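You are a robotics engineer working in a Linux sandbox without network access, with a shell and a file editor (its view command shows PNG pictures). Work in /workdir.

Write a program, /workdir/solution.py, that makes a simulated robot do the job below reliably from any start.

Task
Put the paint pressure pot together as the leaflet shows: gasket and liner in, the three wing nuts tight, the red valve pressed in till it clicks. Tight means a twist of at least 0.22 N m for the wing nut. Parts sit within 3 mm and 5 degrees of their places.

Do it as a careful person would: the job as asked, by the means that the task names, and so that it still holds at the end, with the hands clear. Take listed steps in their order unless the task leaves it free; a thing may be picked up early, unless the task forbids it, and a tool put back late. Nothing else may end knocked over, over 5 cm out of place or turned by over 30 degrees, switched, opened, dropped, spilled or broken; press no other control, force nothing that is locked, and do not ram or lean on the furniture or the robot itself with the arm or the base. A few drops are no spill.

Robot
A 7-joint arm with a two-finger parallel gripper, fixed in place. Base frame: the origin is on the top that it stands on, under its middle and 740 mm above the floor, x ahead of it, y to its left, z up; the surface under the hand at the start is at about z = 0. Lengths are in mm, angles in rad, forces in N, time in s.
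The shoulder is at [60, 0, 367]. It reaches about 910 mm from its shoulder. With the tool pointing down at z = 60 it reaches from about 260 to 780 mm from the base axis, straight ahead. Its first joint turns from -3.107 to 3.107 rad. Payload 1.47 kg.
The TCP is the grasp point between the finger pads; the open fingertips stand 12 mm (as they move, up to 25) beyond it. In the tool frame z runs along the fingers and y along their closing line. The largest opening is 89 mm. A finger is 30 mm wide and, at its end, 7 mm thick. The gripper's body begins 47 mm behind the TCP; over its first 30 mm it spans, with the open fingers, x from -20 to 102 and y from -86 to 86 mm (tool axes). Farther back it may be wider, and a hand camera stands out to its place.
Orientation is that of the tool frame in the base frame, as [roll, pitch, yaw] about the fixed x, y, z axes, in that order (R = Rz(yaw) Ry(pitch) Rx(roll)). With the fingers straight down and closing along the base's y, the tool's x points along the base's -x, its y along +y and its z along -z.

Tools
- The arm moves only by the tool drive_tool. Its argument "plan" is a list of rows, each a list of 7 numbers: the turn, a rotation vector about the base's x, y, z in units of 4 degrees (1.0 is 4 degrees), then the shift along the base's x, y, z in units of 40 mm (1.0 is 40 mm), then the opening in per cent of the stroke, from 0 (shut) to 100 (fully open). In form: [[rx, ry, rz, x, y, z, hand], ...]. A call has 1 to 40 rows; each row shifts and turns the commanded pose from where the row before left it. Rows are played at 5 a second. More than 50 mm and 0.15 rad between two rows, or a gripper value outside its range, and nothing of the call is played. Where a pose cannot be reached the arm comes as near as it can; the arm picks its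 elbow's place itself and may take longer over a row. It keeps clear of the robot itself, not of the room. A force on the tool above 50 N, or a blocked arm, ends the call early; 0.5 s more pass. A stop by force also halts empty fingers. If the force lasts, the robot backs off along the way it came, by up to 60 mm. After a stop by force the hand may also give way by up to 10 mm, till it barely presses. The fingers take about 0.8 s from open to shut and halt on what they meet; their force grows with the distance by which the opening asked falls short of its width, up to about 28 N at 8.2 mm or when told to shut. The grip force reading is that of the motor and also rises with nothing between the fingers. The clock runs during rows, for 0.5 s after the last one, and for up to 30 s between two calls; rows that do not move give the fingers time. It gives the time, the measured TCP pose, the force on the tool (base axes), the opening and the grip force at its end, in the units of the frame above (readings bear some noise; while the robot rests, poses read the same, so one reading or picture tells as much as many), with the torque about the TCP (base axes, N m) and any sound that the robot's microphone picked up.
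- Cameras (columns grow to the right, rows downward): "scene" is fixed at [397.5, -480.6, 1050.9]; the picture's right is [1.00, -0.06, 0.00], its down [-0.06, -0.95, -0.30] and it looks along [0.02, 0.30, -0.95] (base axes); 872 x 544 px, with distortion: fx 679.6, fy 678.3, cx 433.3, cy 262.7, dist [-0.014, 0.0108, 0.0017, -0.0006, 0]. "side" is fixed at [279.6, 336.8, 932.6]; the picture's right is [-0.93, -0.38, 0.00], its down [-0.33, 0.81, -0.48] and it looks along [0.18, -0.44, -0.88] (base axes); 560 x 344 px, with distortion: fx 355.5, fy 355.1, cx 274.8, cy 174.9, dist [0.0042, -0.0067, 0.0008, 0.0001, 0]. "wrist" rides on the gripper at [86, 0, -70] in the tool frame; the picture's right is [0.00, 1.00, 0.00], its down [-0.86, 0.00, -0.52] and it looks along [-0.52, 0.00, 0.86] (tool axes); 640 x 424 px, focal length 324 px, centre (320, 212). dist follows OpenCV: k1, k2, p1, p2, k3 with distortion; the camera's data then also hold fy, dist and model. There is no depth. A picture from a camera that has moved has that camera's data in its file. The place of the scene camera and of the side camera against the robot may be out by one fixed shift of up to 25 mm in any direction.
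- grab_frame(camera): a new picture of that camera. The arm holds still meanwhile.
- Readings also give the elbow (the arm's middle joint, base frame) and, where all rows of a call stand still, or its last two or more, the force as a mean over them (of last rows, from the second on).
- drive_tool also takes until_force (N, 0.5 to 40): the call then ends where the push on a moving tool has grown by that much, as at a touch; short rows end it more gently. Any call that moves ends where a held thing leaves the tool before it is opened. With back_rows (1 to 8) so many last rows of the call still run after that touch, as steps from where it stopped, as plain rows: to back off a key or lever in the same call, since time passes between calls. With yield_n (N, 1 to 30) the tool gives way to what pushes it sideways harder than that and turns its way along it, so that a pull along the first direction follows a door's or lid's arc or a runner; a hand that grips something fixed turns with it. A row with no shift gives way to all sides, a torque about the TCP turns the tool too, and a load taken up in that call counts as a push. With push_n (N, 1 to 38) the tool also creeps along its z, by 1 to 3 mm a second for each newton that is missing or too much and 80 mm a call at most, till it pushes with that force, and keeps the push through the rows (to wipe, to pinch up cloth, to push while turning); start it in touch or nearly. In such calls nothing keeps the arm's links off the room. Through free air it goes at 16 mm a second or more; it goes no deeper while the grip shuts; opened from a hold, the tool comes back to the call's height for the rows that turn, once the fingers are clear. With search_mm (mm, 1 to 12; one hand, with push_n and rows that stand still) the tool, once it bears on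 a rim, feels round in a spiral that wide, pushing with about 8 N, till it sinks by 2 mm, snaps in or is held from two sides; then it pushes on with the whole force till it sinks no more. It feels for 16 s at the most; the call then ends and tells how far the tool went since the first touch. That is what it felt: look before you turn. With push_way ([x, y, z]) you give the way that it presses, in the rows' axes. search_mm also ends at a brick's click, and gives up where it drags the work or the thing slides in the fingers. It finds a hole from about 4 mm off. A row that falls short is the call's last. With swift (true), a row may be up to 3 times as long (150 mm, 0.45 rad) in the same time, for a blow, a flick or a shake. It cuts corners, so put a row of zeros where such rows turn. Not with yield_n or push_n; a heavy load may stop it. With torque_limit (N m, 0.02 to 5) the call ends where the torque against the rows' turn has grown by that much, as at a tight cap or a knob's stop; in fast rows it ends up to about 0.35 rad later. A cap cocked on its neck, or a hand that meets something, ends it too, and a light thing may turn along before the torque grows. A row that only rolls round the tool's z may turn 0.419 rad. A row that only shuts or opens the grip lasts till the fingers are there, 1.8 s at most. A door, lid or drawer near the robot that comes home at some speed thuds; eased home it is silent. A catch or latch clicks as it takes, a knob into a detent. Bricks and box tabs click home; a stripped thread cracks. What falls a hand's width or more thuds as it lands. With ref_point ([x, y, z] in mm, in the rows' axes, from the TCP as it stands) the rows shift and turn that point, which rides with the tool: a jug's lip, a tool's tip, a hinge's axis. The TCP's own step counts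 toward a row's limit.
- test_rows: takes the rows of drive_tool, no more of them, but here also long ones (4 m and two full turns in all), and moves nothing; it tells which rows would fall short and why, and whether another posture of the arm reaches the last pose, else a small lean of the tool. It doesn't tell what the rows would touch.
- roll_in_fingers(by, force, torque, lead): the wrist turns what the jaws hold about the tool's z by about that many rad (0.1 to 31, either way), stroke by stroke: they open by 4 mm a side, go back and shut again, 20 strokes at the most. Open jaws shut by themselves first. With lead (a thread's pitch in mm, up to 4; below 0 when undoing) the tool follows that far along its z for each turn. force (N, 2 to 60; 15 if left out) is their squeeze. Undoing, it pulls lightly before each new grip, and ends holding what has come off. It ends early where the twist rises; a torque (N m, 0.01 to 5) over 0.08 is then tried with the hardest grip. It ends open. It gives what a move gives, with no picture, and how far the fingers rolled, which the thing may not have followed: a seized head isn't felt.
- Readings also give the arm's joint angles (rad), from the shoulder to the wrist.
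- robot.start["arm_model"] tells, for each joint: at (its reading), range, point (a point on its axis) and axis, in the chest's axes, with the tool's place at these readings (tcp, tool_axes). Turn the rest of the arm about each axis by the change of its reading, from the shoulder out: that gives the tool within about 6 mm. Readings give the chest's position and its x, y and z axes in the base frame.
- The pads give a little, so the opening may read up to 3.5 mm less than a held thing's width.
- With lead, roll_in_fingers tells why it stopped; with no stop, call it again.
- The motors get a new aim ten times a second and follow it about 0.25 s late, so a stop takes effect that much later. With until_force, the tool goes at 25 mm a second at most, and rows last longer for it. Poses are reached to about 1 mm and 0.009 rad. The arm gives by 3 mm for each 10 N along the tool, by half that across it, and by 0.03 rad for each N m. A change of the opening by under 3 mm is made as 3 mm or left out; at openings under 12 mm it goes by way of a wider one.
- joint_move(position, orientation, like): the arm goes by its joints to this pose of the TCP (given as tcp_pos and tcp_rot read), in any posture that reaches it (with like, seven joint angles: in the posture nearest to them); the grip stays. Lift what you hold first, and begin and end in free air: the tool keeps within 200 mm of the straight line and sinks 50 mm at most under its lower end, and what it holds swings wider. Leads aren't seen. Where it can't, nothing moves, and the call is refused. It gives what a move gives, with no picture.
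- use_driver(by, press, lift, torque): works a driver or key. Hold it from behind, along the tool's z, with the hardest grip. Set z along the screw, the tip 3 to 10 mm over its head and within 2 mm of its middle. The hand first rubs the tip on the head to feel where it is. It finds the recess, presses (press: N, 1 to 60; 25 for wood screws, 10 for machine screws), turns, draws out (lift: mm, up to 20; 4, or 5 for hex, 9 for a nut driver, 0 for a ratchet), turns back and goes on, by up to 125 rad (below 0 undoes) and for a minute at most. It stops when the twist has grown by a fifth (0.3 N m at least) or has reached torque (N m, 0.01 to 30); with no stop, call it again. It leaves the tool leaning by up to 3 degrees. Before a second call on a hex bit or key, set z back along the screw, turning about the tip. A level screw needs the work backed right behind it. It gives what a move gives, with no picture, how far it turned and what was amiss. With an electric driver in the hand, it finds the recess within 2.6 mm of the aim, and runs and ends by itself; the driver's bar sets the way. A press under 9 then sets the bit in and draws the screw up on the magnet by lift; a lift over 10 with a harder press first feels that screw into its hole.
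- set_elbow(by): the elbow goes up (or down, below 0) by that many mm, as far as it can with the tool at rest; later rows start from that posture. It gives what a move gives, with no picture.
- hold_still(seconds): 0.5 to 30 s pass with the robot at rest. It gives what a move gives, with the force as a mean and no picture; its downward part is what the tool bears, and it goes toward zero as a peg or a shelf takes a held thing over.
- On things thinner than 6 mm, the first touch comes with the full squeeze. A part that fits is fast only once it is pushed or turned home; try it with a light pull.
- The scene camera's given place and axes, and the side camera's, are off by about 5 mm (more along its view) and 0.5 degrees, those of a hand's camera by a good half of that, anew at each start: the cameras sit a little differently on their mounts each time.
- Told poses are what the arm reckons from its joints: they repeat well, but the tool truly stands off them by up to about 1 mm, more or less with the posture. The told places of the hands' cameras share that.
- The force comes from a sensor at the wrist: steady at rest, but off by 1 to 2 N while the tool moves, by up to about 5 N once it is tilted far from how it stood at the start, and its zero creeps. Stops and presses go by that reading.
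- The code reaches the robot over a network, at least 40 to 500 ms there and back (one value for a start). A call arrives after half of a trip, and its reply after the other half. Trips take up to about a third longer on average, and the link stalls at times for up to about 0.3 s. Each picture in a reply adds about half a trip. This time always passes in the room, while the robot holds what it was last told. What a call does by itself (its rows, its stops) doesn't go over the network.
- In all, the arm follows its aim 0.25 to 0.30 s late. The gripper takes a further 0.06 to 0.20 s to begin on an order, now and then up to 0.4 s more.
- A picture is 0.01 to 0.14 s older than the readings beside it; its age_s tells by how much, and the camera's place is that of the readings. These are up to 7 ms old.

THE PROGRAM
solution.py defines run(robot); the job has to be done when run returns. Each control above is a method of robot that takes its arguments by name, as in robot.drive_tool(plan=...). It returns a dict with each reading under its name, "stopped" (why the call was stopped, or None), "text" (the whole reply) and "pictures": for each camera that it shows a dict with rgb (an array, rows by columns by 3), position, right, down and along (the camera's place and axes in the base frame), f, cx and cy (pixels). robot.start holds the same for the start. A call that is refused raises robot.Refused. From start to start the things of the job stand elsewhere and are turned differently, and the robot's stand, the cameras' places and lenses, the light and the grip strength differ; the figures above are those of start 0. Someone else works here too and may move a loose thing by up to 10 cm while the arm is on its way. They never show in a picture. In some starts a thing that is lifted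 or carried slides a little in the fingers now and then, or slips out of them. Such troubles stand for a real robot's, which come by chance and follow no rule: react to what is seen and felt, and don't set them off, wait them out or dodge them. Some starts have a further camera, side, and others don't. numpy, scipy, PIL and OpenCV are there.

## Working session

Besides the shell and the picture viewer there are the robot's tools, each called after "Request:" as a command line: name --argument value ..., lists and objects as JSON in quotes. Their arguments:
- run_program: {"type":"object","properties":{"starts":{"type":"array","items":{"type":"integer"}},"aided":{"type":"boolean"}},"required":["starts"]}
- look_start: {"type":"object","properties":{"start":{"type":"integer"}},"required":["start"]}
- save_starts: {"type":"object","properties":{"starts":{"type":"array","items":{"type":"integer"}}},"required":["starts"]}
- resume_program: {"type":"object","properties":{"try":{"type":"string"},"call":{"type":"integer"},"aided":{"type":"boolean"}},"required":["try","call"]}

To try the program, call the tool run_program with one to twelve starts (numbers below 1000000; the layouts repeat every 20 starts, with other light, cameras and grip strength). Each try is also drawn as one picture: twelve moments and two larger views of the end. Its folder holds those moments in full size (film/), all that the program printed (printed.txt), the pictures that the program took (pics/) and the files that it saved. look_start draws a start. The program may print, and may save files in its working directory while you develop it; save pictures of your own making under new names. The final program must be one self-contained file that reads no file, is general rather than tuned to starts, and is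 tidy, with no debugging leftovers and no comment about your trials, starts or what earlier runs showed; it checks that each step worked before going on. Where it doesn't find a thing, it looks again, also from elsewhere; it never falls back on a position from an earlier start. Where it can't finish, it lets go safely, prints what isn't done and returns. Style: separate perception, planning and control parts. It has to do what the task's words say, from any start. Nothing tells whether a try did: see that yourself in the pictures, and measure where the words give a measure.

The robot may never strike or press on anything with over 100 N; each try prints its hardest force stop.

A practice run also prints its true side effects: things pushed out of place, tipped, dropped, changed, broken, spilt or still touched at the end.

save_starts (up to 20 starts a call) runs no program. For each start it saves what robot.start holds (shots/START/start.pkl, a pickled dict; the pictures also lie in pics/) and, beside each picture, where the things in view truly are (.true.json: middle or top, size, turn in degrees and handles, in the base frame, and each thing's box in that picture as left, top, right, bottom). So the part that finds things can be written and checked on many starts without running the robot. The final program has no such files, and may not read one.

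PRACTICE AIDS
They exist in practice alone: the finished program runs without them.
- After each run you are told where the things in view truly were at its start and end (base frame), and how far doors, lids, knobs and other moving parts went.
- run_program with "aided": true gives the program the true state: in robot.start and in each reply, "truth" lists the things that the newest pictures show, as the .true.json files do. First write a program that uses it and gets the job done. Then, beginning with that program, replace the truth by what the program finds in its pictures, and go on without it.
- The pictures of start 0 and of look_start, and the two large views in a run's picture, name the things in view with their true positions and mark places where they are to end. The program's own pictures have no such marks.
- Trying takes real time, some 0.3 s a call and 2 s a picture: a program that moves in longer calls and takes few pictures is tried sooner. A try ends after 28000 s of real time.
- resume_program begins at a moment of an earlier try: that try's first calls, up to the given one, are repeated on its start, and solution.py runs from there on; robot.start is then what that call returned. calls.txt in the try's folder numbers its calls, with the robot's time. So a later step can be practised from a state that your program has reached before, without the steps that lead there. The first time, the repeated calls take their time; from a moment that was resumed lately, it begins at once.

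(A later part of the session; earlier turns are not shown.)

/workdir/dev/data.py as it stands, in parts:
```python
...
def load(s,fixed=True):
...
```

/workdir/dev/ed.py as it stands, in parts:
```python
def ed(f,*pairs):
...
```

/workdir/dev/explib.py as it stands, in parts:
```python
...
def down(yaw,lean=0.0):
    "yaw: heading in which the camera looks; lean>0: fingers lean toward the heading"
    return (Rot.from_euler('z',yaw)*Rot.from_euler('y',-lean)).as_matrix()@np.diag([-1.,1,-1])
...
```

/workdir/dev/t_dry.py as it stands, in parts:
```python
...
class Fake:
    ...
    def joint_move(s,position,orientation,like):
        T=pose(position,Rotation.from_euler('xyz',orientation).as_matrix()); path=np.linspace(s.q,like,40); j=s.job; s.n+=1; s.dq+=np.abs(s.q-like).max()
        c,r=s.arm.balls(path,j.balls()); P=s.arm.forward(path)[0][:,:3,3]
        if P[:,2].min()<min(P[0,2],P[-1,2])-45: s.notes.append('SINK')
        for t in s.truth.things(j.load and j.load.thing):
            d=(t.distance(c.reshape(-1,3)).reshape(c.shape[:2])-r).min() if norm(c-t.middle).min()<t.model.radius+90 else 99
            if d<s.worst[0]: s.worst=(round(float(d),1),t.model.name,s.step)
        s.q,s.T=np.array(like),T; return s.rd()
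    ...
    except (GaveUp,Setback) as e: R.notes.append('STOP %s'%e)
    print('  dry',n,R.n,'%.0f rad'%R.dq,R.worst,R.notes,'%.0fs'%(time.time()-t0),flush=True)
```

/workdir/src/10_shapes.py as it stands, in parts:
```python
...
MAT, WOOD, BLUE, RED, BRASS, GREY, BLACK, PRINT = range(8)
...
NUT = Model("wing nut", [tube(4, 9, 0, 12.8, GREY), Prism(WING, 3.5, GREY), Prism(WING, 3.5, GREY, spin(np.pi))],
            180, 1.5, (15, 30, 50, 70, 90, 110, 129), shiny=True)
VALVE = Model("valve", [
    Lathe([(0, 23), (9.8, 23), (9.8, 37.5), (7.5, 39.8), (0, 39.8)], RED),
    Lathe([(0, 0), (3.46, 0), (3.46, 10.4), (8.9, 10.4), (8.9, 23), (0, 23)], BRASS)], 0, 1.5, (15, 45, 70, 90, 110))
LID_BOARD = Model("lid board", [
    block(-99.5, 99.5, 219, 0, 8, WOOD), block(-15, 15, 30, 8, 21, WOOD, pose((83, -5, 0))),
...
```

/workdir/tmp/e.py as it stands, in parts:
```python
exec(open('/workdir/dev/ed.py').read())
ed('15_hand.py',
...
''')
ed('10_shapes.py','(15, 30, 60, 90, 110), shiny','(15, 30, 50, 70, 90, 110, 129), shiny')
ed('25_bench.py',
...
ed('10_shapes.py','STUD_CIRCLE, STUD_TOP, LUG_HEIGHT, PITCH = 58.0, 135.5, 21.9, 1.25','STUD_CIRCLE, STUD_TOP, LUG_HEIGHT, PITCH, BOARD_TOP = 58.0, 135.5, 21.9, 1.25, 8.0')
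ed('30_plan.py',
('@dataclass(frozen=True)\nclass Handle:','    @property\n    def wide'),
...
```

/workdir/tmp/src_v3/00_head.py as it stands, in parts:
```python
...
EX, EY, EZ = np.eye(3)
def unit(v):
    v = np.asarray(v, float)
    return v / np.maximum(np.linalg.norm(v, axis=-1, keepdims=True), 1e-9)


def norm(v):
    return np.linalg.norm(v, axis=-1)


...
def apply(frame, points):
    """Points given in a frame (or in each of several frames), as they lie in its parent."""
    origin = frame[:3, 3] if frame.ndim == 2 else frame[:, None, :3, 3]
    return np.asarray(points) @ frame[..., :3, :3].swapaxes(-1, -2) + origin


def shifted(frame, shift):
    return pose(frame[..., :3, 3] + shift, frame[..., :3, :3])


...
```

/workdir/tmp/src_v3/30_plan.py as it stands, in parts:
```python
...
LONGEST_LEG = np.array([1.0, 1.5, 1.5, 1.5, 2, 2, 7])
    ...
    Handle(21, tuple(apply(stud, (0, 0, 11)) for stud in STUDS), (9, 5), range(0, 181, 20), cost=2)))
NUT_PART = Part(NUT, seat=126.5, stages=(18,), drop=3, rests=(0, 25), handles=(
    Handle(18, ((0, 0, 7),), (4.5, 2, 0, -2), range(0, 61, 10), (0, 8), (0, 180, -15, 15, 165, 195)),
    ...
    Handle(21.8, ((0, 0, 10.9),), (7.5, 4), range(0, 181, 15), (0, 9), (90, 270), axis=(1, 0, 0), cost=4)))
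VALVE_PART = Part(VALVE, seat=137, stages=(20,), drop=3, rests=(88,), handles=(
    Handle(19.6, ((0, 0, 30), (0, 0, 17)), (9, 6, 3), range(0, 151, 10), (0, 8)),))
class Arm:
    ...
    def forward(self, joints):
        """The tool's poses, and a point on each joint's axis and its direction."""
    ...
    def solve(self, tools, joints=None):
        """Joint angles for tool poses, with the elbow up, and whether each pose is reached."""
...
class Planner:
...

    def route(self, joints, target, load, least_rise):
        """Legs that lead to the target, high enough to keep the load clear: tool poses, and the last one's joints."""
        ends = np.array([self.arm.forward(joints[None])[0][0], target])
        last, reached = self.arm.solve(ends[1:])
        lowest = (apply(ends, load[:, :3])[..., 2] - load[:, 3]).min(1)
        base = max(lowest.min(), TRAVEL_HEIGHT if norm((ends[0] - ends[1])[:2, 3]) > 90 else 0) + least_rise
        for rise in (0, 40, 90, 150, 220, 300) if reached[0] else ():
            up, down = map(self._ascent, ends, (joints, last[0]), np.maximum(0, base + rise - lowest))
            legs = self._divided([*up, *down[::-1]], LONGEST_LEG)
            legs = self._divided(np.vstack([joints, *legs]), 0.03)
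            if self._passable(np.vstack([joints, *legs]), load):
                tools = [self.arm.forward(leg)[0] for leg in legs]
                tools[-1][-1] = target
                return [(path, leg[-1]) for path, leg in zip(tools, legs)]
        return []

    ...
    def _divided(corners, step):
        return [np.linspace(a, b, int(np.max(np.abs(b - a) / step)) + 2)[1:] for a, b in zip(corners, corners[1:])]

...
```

```bash
cd /workdir; python3 - <<'E'
exec(open('dev/ed.py').read())
ed('10_shapes.py','''180, 1.5, (15, 30, 50, 70, 90, 110, 129), shiny=True)''','''180, 1.5, (15, 30, 50, 70, 90, 110, 129, 155, 180), shiny=True)''',
'''(0, 23)], BRASS)], 0, 1.5, (15, 45, 70, 90, 110))''','''(0, 23)], BRASS)],
    0, 1.5, (15, 45, 70, 90, 110, 135, 160, 180))''')
ed('30_plan.py','''    def route(self, joints, target, load, least_rise):''','''    def _crossing(self, first, last, depth=3):
        """Postures to pass between two others, where the tool would else swing far up, down or out."""
        joints = np.array([first, last, (first + last) / 2])
        tools = self.arm.forward(joints)[0]
        places = tools[:, :3, 3] - self.arm.shoulder
        out, up = (0.5, 0.5, -1) @ np.c_[norm(places[:, :2]), places[:, 2]]
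        if depth and np.hypot(out, up) > 50:
            tool = shifted(tools[2:], out * unit(places[2] * [1, 1, 0]) + up * EZ)
            (middle,), (reached,) = self.arm.solve(tool, joints[2:])
            if reached:
                return [*self._crossing(first, middle, depth - 1), middle, *self._crossing(middle, last, depth - 1)]
        return []

    def route(self, joints, target, load, least_rise):''',
'''self._divided([*up, *down[::-1]], LONGEST_LEG)''','''self._divided([*up, *self._crossing(up[-1], down[-1]), *down[::-1]], LONGEST_LEG)''',
'stages=(18,)','stages=(24,)','stages=(20,)','stages=(25,)')
ed('/workdir/dev/t_dry.py',"""s.notes.append('SINK')""","""s.notes.append('SINK')
        if j.load: s.top=max(s.top,(round(apply(s.arm.forward(path)[0]@j.load.held,j.load.thing.model.hull)[...,2].min(1).max()),s.step))""","s.obj=0\n    def rd","s.obj=0; s.top=(0,'')\n    def rd","R.worst,R.notes","R.worst,R.top,R.notes")
E
cd dev; time sh all.sh t_dry.py 260
```

```text
12 dry [9, 4, 4, 4, 9, 8, 6] 145 132 rad (-2.9, 'lid board', 'lid') (188, 'nuts') ['lid:w7 c4.2 60/68'] 33s
20 dry [9, 4, 4, 4, 9, 8, 6] 125 108 rad (9.4, 'wing nut', 'valve') (176, 'nuts') ['wing nut:w4 c2.8 30/30'] 32s
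21 dry [9, 4, 4, 4, 9, 8, 6] 126 102 rad (7.7, 'pot', 'nuts') (174, 'lid') [] 27s
22 dry [9, 4, 4, 4, 9, 8, 6] 119 101 rad (8.3, 'wing nut', 'valve') (202, 'nuts') [] 27s
23 dry [9, 4, 4, 4, 9, 8, 6] 124 110 rad (7.1, 'pot', 'liner') (200, 'gasket') [] 25s
24 dry [9, 4, 4, 4, 9, 8, 6] 123 101 rad (10.5, "robot's foot", 'gasket') (181, 'lid') [] 27s
25 dry [9, 4, 4, 4, 9, 8, 6] 130 103 rad (7.0, 'lid', 'nuts') (197, 'nuts') [] 28s
26 dry [9, 4, 4, 4, 9, 8, 6] 123 105 rad (7.0, 'lid board', 'valve') (181, 'lid') [] 27s
27 dry [9, 4, 4, 4, 9, 8, 6] 129 122 rad (9.2, 'lid', 'nuts') (171, 'nuts') ['lid:w26 c2.4 42/70'] 30s
28 dry [9, 4, 4, 4, 9, 8, 6] 129 117 rad (6.9, 'pot', 'liner') (195, 'nuts') [] 28s
29 dry [9, 4, 4, 4, 9, 8, 6] 122 103 rad (10.3, 'lid', 'nuts') (189, 'valve') [] 27s
30 dry [9, 4, 4, 4, 9, 8, 6] 124 108 rad (8.2, 'pot', 'gasket') (208, 'nuts') [] 24s
31 dry [9, 4, 4, 4, 9, 8, 6] 126 108 rad (10.8, 'lid board', 'nuts') (217, 'nuts') [] 25s
33 dry [9, 4, 4, 4, 9, 8, 6] 119 102 rad (7.5, 'liner', 'gasket') (205, 'nuts') [] 26s
34 dry [9, 4, 4, 4, 9, 8, 6] 123 110 rad (10.6, 'pot', 'liner') (211, 'nuts') [] 27s
35 dry [9, 4, 4, 4, 9, 8, 6] 121 108 rad (11.3, 'pot', 'liner') (210, 'nuts') [] 27s
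36 dry [9, 4, 4, 4, 9, 8, 6] 134 124 rad (7.0, 'pot', 'liner') (240, 'nuts') ['wing nut:w37 c5.7 10/90', 'SINK'] 27s
37 dry [9, 4, 4, 4, 9, 8, 6] 127 108 rad (11.0, 'lid board', 'valve') (180, 'valve') ['wing nut:w37 c2.8 40/40'] 32s
38 dry [9, 4, 4, 4, 9, 8, 6] 124 100 rad (8.9, 'lid', 'nuts') (182, 'nuts') [] 27s
39 dry [9, 4, 4, 4, 9, 8, 6] 126 96 rad (11.3, 'pot', 'liner') (181, 'nuts') [] 29s
real	4m52.505s
user	9m16.665s
sys	0m1.111s
```

```bash
cd /workdir && wc src/*.py && cat src/00_head.py src/10_shapes.py src/15_hand.py
```

```text
  117   400  3276 src/00_head.py
  264  1755 14140 src/10_shapes.py
   34   231  1630 src/15_hand.py
  376  2566 21685 src/20_see.py
  139   916  7621 src/25_bench.py
  417  3180 24704 src/30_plan.py
  118   541  5163 src/40_control.py
  407  1721 17656 src/50_job.py
 1872 11310 95875 total
"""Assembles the paint pressure pot: gasket, liner, lid, three wing nuts, relief valve.

The file has five parts: geometry and part models, perception, planning, control, and the job.
Lengths are in mm, angles in rad, forces in N; a pose is a 4 x 4 matrix in the base frame.
"""
import contextlib
import functools
import itertools
from dataclasses import dataclass

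import cv2
import numpy as np
from scipy import ndimage
from scipy.spatial import ConvexHull, cKDTree
from scipy.spatial.transform import Rotation

# ======================================================================================
# Geometry
# ======================================================================================

DEG = np.pi / 180
EX, EY, EZ = np.eye(3)


def unit(v):
    v = np.asarray(v, float)
    return v / np.maximum(np.linalg.norm(v, axis=-1, keepdims=True), 1e-9)


def norm(v):
    return np.linalg.norm(v, axis=-1)


def wrap(angle, period=2 * np.pi):
    return (angle + period / 2) % period - period / 2


def heading(angle):
    return np.array([np.cos(angle), np.sin(angle), 0.0])


def rot(vector):
    return cv2.Rodrigues(np.asarray(vector, float))[0]


def rotvec(matrix):
    return Rotation.from_matrix(matrix).as_rotvec()


def angle_between(a, b):
    return np.arccos(np.clip(np.sum(unit(a) * unit(b), axis=-1), -1, 1))


def swing(a, b):
    """The smallest rotation that turns direction a into direction b."""
    axis = np.cross(a, b)
    if norm(axis) < 1e-6:
        axis = np.cross(a, EX if abs(a[0]) < 0.9 else EY)
    return rot(unit(axis) * angle_between(a, b))


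def pose(position=(0, 0, 0), rotation=(EX, EY, EZ)):
    matrix = np.zeros(np.broadcast_shapes(np.shape(position)[:-1], np.shape(rotation)[:-2]) + (4, 4))
    matrix[..., :3, 3], matrix[..., :3, :3], matrix[..., 3, 3] = position, rotation, 1
    return matrix


def spin(angle):
    return pose(rotation=rot(EZ * angle))


def inverse(frame):
    return pose(-frame[:3, :3].T @ frame[:3, 3], frame[:3, :3].T)


def apply(frame, points):
    """Points given in a frame (or in each of several frames), as they lie in its parent."""
    origin = frame[:3, 3] if frame.ndim == 2 else frame[:, None, :3, 3]
    return np.asarray(points) @ frame[..., :3, :3].swapaxes(-1, -2) + origin


def shifted(frame, shift):
    return pose(frame[..., :3, 3] + shift, frame[..., :3, :3])


def turned(frame, rotation, pivot):
    """The frame after a rotation about a point, both given in the frame's parent."""
    return pose(pivot - rotation @ pivot, rotation) @ frame


def gap(a, b):
    """Distance and angle between two poses."""
    return norm(a[:3, 3] - b[:3, 3]), norm(rotvec(a[:3, :3] @ b[:3, :3].T))


def tilt(frame):
    return angle_between(frame[..., :3, 2], EZ)


def grid(*axes):
    return np.stack(np.meshgrid(*axes, indexing="ij"), -1).reshape(-1, len(axes))


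def fractions(length, step):
    count = max(1, int(round(length / step)))
    return (np.arange(count) + 0.5) / count


def spread(index, count):
    """So many entries, taken evenly from a list of indices."""
    return index[np.arange(count) * len(index) // count] if len(index) else np.zeros(count, int)


def thinned(points, cell):
    return points[np.unique(np.rint(points / cell), axis=0, return_index=True)[1]]


# ======================================================================================
# Models of the things on the bench
# ======================================================================================

MAT, WOOD, BLUE, RED, BRASS, GREY, BLACK, PRINT = range(8)
EDGE_SAMPLES, FACE_SAMPLES, RIM_SAMPLES = 80, 25, 25


def polygon_distance(corners, points):
    """Signed distance of plane points from a polygon, below 0 inside."""
    x, y = points[:, 0], points[:, 1]
    nearest, inside = np.full(len(x), np.inf, np.float32), np.zeros(len(x), bool)
    for (ax, ay), (bx, by) in zip(corners.tolist(), np.roll(corners, -1, 0).tolist()):
        dx, dy = bx - ax, by - ay
        t = np.clip(((x - ax) * dx + (y - ay) * dy) / (dx * dx + dy * dy), 0, 1)
        nearest = np.minimum(nearest, (x - ax - t * dx) ** 2 + (y - ay - t * dy) ** 2)
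        if dy:
            inside ^= ((ay > y) != (by > y)) & (x < ax + (y - ay) * dx / dy)
    return np.sqrt(nearest) * np.where(inside, -1, 1)


class Solid:
    """A plane outline (anticlockwise) swept into a body of one colour.

    edges() yields rows of point, tangent, the two faces' normals and whether they form a crease;
    faces() yields rows of point and normal.
    """

    def __init__(self, outline, colour, frame=None):
        self.outline, self.colour = np.array(outline, float), colour
        self.frame = np.eye(4) if frame is None else frame
        self.sides = np.roll(self.outline, -1, 0) - self.outline
        self.normals = unit(self.sides[:, ::-1] * [1, -1])
        self.creases = angle_between(self.normals, np.roll(self.normals, 1, 0)) > 40 * DEG


class Lathe(Solid):
    """An outline of (radius, height) turned about z."""

    def distance(self, points):
        past_axis = self.outline - np.outer(self.outline[:, 0] == 0, (20, 0))
        return polygon_distance(past_axis, np.c_[np.hypot(points[:, 0], points[:, 1]), points[:, 2]])

    @staticmethod
    def _at(pair, angle):
        return pair[0] * np.cos(angle), pair[0] * np.sin(angle), pair[1]

    def edges(self, step):
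        at, half = self._at, np.pi / 48
        for i, (corner, side, normal) in enumerate(zip(self.outline, self.sides, self.normals)):
            if corner[0] > 0:
                for a in 2 * np.pi * fractions(max(2 * np.pi * corner[0], 14 * step), step):
                    yield (*at(corner, a), -np.sin(a), np.cos(a), 0, *at(self.normals[i - 1], a), *at(normal, a),
                           self.creases[i])
            if side[1] and corner[0] + side[0] / 2 > 0:
                for t, a in itertools.product(fractions(norm(side), step), np.arange(48) * 2 * half):
                    yield (*at(corner + t * side, a), *at((-normal[1], normal[0]), a), *at(normal, a - half),
                           *at(normal, a + half), False)

    def faces(self, step):
        for corner, side, normal in zip(self.outline, self.sides, self.normals):
            for point in corner + np.outer(fractions(norm(side), step), side):
                if point[0] > 0:
                    for a in 2 * np.pi * fractions(2 * np.pi * point[0], step):
                        yield *self._at(point, a), *self._at(normal, a)


class Prism(Solid):
    """An outline of (x, z) drawn out evenly to both sides along y."""

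    def __init__(self, outline, width, colour, frame=None):
        super().__init__(outline, colour, frame)
        self.half = width / 2

    def distance(self, points):
        a, b = polygon_distance(self.outline, points[:, [0, 2]]), np.abs(points[:, 1]) - self.half
        return np.hypot(np.maximum(a, 0), np.maximum(b, 0)) + np.minimum(np.maximum(a, b), 0)

    def _across(self, step):
        return self.half * (2 * fractions(2 * self.half, step) - 1)

    def edges(self, step):
        for i, (corner, side, (nx, nz)) in enumerate(zip(self.outline, self.sides, self.normals)):
            mx, mz = self.normals[i - 1]
            for y in self._across(step):
                yield corner[0], y, corner[1], 0, 1, 0, mx, 0, mz, nx, 0, nz, self.creases[i]
            for (x, z), sign in itertools.product(corner + np.outer(fractions(norm(side), step), side), (-1, 1)):
                yield x, sign * self.half, z, -nz, 0, nx, nx, 0, nz, 0, sign, 0, True

    def faces(self, step):
        for corner, side, (nx, nz) in zip(self.outline, self.sides, self.normals):
            for t, y in itertools.product(fractions(norm(side), step), self._across(step)):
                yield corner[0] + t * side[0], y, corner[1] + t * side[1], nx, 0, nz
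        low, size = self.outline.min(0), np.ptp(self.outline, axis=0)
        flat = low + size * grid(fractions(size[0], step), fractions(size[1], step))
        for (x, z), sign in itertools.product(flat[polygon_distance(self.outline, flat) < 0], (-1, 1)):
            yield x, sign * self.half, z, 0, sign, 0


def tube(inner, outer, bottom, top, colour, frame=None):
    return Lathe([(inner, bottom), (outer, bottom), (outer, top), (inner, top)], colour, frame)


def block(x0, x1, width, bottom, top, colour, frame=None):
    return Prism([(x0, bottom), (x1, bottom), (x1, top), (x0, top)], width, colour, frame)


class Model:
    """A rigid thing: samples of its edges and faces, and a grid of distances from it.

    Its own z is its axis, and it looks the same after a turn by `period` about it (0: any turn).
    `tilts` are the angles of that axis from the vertical at which it may come to rest.
    """

    def __init__(self, name, solids, period, step, tilts=(), shiny=False):
        self.name, self.solids, self.step, self.shiny = name, solids, step, shiny
        self.period, self.tilts, self.colour = period * DEG, np.array(tilts) * DEG, solids[0].colour
        edges = np.vstack([self._placed(solid, solid.edges(step), 3) for solid in solids])
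        faces = [self._placed(solid, solid.faces(1.5 * step), 1) for solid in solids]
        self.points, self.tangents, self.left, self.right = (edges[:, i:i + 3] for i in (0, 3, 6, 9))
        self.crease = edges[:, 12] > 0
        self.skin, self.skin_normals = np.hsplit(np.vstack(faces), 2)
        self.skin_colours = np.concatenate([np.full(len(f), solid.colour) for f, solid in zip(faces, solids)])
        self.hull = thinned(np.vstack([self.points[self.crease], self.skin]), 2 * step)
        coloured = self.skin[self.skin_colours == self.colour]
        self.patch_middle, self.patch = coloured.mean(0), np.sqrt(coloured.var(0).sum())
        self.low, self.high = self.points.min(0), self.points.max(0)
        self.middle = EZ * (self.low[2] + self.high[2]) / 2
        self.radius = norm(self.points - self.middle).max()
        self.cell = 0.4 * step
        self.origin = self.low - 10 * self.cell
        axes = [np.arange(a, b + 10 * self.cell, self.cell) for a, b in zip(self.origin, self.high)]
        self.field = self._exact_distance(grid(*axes), solids).reshape([len(a) for a in axes])
        self._templates = {}

    @staticmethod
    def _exact_distance(points, solids):
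        each = (solid.distance(apply(inverse(solid.frame), points).astype(np.float32)) for solid in solids)
        return functools.reduce(np.minimum, each, np.full(len(points), np.inf)).astype(np.float32)

    def _placed(self, solid, rows, directions):
        """A solid's samples in the model's frame, less those buried in the other solids."""
        rows = np.array(list(rows), float)
        rows[:, :3] = apply(solid.frame, rows[:, :3])
        for i in range(3, 3 + 3 * directions, 3):
            rows[:, i:i + 3] = rows[:, i:i + 3] @ solid.frame[:3, :3].T
        return rows[self._exact_distance(rows[:, :3], [s for s in self.solids if s is not solid]) > -0.05]

    def distance(self, points):
        cells = (points - self.origin) / self.cell
        within = np.clip(cells, 0, np.array(self.field.shape) - 1)
        near = ndimage.map_coordinates(self.field, within.T, order=1)
        beyond = norm(cells - within) * self.cell
        return np.where(beyond > 0, np.sqrt(near ** 2 + beyond ** 2 + 18 * self.cell * beyond), near)

    def _hides(self, points, eye):
        """Whether the model stands between each of the points and the eye (all in its frame)."""
        starts = ((points - self.origin) / self.cell + 0.5).astype(np.float32).T
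        rays, hidden = unit(eye - points).astype(np.float32).T, np.zeros(len(points), bool)
        gone, live = np.full(len(points), 2, np.float32), np.arange(len(points))
        while len(live):
            cells = (starts[:, live] + gone[live] * rays[:, live]).astype(np.intp)
            room = self.field.ravel()[np.ravel_multi_index(cells, self.field.shape, mode="clip")] / self.cell
            hidden[live] = room < -0.2
            gone[live] += np.maximum(room, 1)
            live = live[(room >= -0.2) & (gone[live] < 2 * self.radius / self.cell)]
        return hidden

    def visible_edges(self, eye):
        sight = eye - self.points
        left, right = np.sum(sight * self.left, 1) > 0, np.sum(sight * self.right, 1) > 0
        index = np.flatnonzero((left != right) | (left & self.crease))
        lifted = self.points[index] + 0.7 * self.cell * unit(self.left[index] + self.right[index])
        return index[~self._hides(lifted, eye)]

    def visible_skin(self, eye):
        index = np.flatnonzero(np.sum(unit(eye - self.skin) * self.skin_normals, 1) > 0.4)
        return index[~self._hides(self.skin[index] + 0.7 * self.cell * self.skin_normals[index], eye)]

    def template(self, direction):
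        """Rows of point, tangent and colour as seen from about that direction: edges, faces, and a rim around."""
        if direction not in self._templates:
            eye = self.middle + unit(direction) * (250 + 2 * self.radius)
            edges, skin = spread(self.visible_edges(eye), EDGE_SAMPLES), spread(self.visible_skin(eye), FACE_SAMPLES)
            rays = unit(self.points[edges] - eye)
            aside = 0.2 * self.radius * unit(np.cross(rays, self.tangents[edges]))
            rim = np.vstack([self.points[edges] + aside, self.points[edges] - aside])
            behind = eye + unit(rim - eye) * (norm(eye - self.middle) + self.radius)
            rim = rim[spread(np.flatnonzero(~self._hides(behind, eye)), RIM_SAMPLES)]
            self._templates[direction] = np.vstack([
                np.c_[self.points[edges], self.tangents[edges], np.zeros(len(edges))],
                np.c_[self.skin[skin], self.skin_normals[skin], self.skin_colours[skin]],
                np.c_[rim, unit(rim), np.full(len(rim), self.colour)]]).astype(np.float32)
        return self._templates[direction]

    def rotations(self, tilts, step):
        """Rotations, about `step` apart, that give the axis these tilts."""
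        spins = self.period * fractions(self.period, step)
        return np.array([rot(heading(2 * np.pi * share) * angle) @ rot(EZ * turn) for angle in tilts
                         for share in fractions(2 * np.pi * np.sin(angle), step) for turn in spins])

    def resting(self, rotation):
        """The pose with this rotation that has the middle over the origin and the lowest point level with it."""
        x, y, _ = -rotation @ self.middle
        return pose((x, y, -(self.hull @ rotation[2]).min()), rotation)


@dataclass(eq=False)
class Thing:
    """A model at a pose, with the share (0 to 1) to which the pictures bore that out."""
    model: Model
    pose: np.ndarray
    support: float = 0.0

    @property
    def middle(self):
        return apply(self.pose, self.model.middle)

    @property
    def hull(self):
        return apply(self.pose, self.model.hull)

    def distance(self, points):
        return self.model.distance(apply(inverse(self.pose), points))


STUD_CIRCLE, STUD_TOP, LUG_HEIGHT, PITCH, BOARD_TOP = 58.0, 135.5, 21.9, 1.25, 8.0
SPOKES = [spin(angle * DEG) for angle in (90, 210, 330)]
STUDS = [spoke @ pose((STUD_CIRCLE, 0, 0)) for spoke in SPOKES]
WING = [(8.98, 0.3), (18.2, 11.7), (18.3, 19.6), (14.7, 21.8), (10.2, 20.7), (7.65, 12.6)]
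LID_STAND = pose((0, 38, 77.6))

POT = Model("pot", [
    Lathe([(0, 0), (70, 0), (70, 12.5), (36, 12.5), (36, 84), (49, 84), (49, 91.7), (31, 91.7), (31, 17), (0, 17)],
          BLUE),
    Lathe([(31, 91.7), (33.3, 91.7), (31.1, 95.8)], GREY),
    *(block(45, 66.7, 17.5, 85, 90.5, BLUE, spoke) for spoke in SPOKES),
    *(tube(0, 3.8, 90.5, STUD_TOP, GREY, stud) for stud in STUDS)], 120, 3.5)
GASKET = Model("gasket", [tube(33.9, 48, 0, 4.4, BLACK)], 0, 3, (10, 20, 30, 45))
LINER = Model("liner", [Lathe([(0, 0), (29.05, 0), (29.05, 90.5), (26.3, 90.5), (26.3, 3), (0, 3)], GREY)],
              0, 3, (12, 25, 80, 90, 100, 168, 180))
LID = Model("lid", [
    Lathe([(0, 18.8), (31.7, 18.8), (31.7, 0), (48, 0), (48, 5.9), (35, 5.9), (35, 18.9), (13, 23.5), (13, 38),
           (0, 38)], GREY),
    tube(5.5, 12.9, 38, 49.9, BRASS),
    tube(0, 3.45, -65, 18.8, GREY),
    *(block(33, 50, 11.7, 6, 16.6, GREY, spoke) for spoke in SPOKES),
    *(tube(4.4, 10.5, 0, LUG_HEIGHT, GREY, stud) for stud in STUDS)], 120, 3.5, range(15, 181, 15), shiny=True)
NUT = Model("wing nut", [tube(4, 9, 0, 12.8, GREY), Prism(WING, 3.5, GREY), Prism(WING, 3.5, GREY, spin(np.pi))],
            180, 1.5, (15, 30, 50, 70, 90, 110, 129, 155, 180), shiny=True)
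VALVE = Model("valve", [
    Lathe([(0, 23), (9.8, 23), (9.8, 37.5), (7.5, 39.8), (0, 39.8)], RED),
    Lathe([(0, 0), (3.46, 0), (3.46, 10.4), (8.9, 10.4), (8.9, 23), (0, 23)], BRASS)],
    0, 1.5, (15, 45, 70, 90, 110, 135, 160, 180))
LID_BOARD = Model("lid board", [
    block(-99.5, 99.5, 219, 0, 8, WOOD), block(-15, 15, 30, 8, 21, WOOD, pose((83, -5, 0))),
    tube(30.6, 42, -69.6, 0, GREY, LID_STAND)], 360, 5)
GASKET_BOARD = Model("gasket board", [
    block(-84.5, 84.5, 199, 0, 8, WOOD),
    *(block(x - 3.8, x + 3.8, 99.5, 8, 17, WOOD, pose((0, -45.7, 0))) for x in (-22, 22))], 360, 5)
LEAFLET = Model("leaflet", [Prism([(-97.2, 4.5), (70, 0), (54.8, 264.5)], 421, PRINT, spin(np.pi / 2))], 360, 12)
ROBOT_FOOT = Model("robot's foot", [
    block(-140, 130, 340, 55, 100, BLACK, pose((0, 40, 0))), tube(0, 130, 0, 55, GREY),
    tube(0, 63, 100, 300, GREY, pose((60, 0, 0)))], 360, 10)


# ---- the robot's hand, in the tool frame ----

STROKE, FINGER_WIDTH = 89.0, 31.0
CAMERA = pose((86, 0, -70), np.array([[0, 1, 0], [-0.8558, 0, -0.5173], [-0.5173, 0, 0.8558]]).T)


def fingertip(opening):
    """How far the fingertips stand beyond the TCP; the fingers ride on swinging links."""
    return np.sqrt(55 ** 2 - (opening / 2 - 9) ** 2) - 29.8


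def finger_boxes(opening):
    """Both fingers as boxes, each given by its ranges in x, y and z."""
    tip, pad, half = fingertip(opening), opening / 2, FINGER_WIDTH / 2
    sections = ((7.5, 0, 17), (11.5, 17, 39), (20, 39, 50), (42, 50, 75))
    return [((-half, half), sorted((side * pad, side * (pad + thickness))), (tip - rear, tip - front))
            for side in (-1, 1) for thickness, front, rear in sections]


@functools.lru_cache(maxsize=None)
def hand_balls(opening):
    """Balls (rows of x, y, z and radius) for the fingers, the gripper's body, the box on its back and the camera."""
    def filled(box, step, radius):
        return grid(*(np.linspace(low, high, int(np.ceil((high - low) / step)) + 1) for low, high in box), [radius])

    fingers = [filled(box, step, radius) - (0, 0, 1.5, 0) for box, (step, radius)
               in zip(finger_boxes(opening), itertools.cycle(((4.5, 1.5), (8, 2), (16, 3), (21, 5))))]
    return np.vstack([*fingers,
                      filled(((-10, 10), (-30, 30), (-70, -70)), 30, 24),
                      filled(((0, 0), (-22, 22), (-160, -105)), 60, 46),
                      filled(((-46, -46), (-14, 14), (-140, -112)), 30, 20),
                      filled(((50, 90), (-14, 14), (-84, -84)), 40, 32)])
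```

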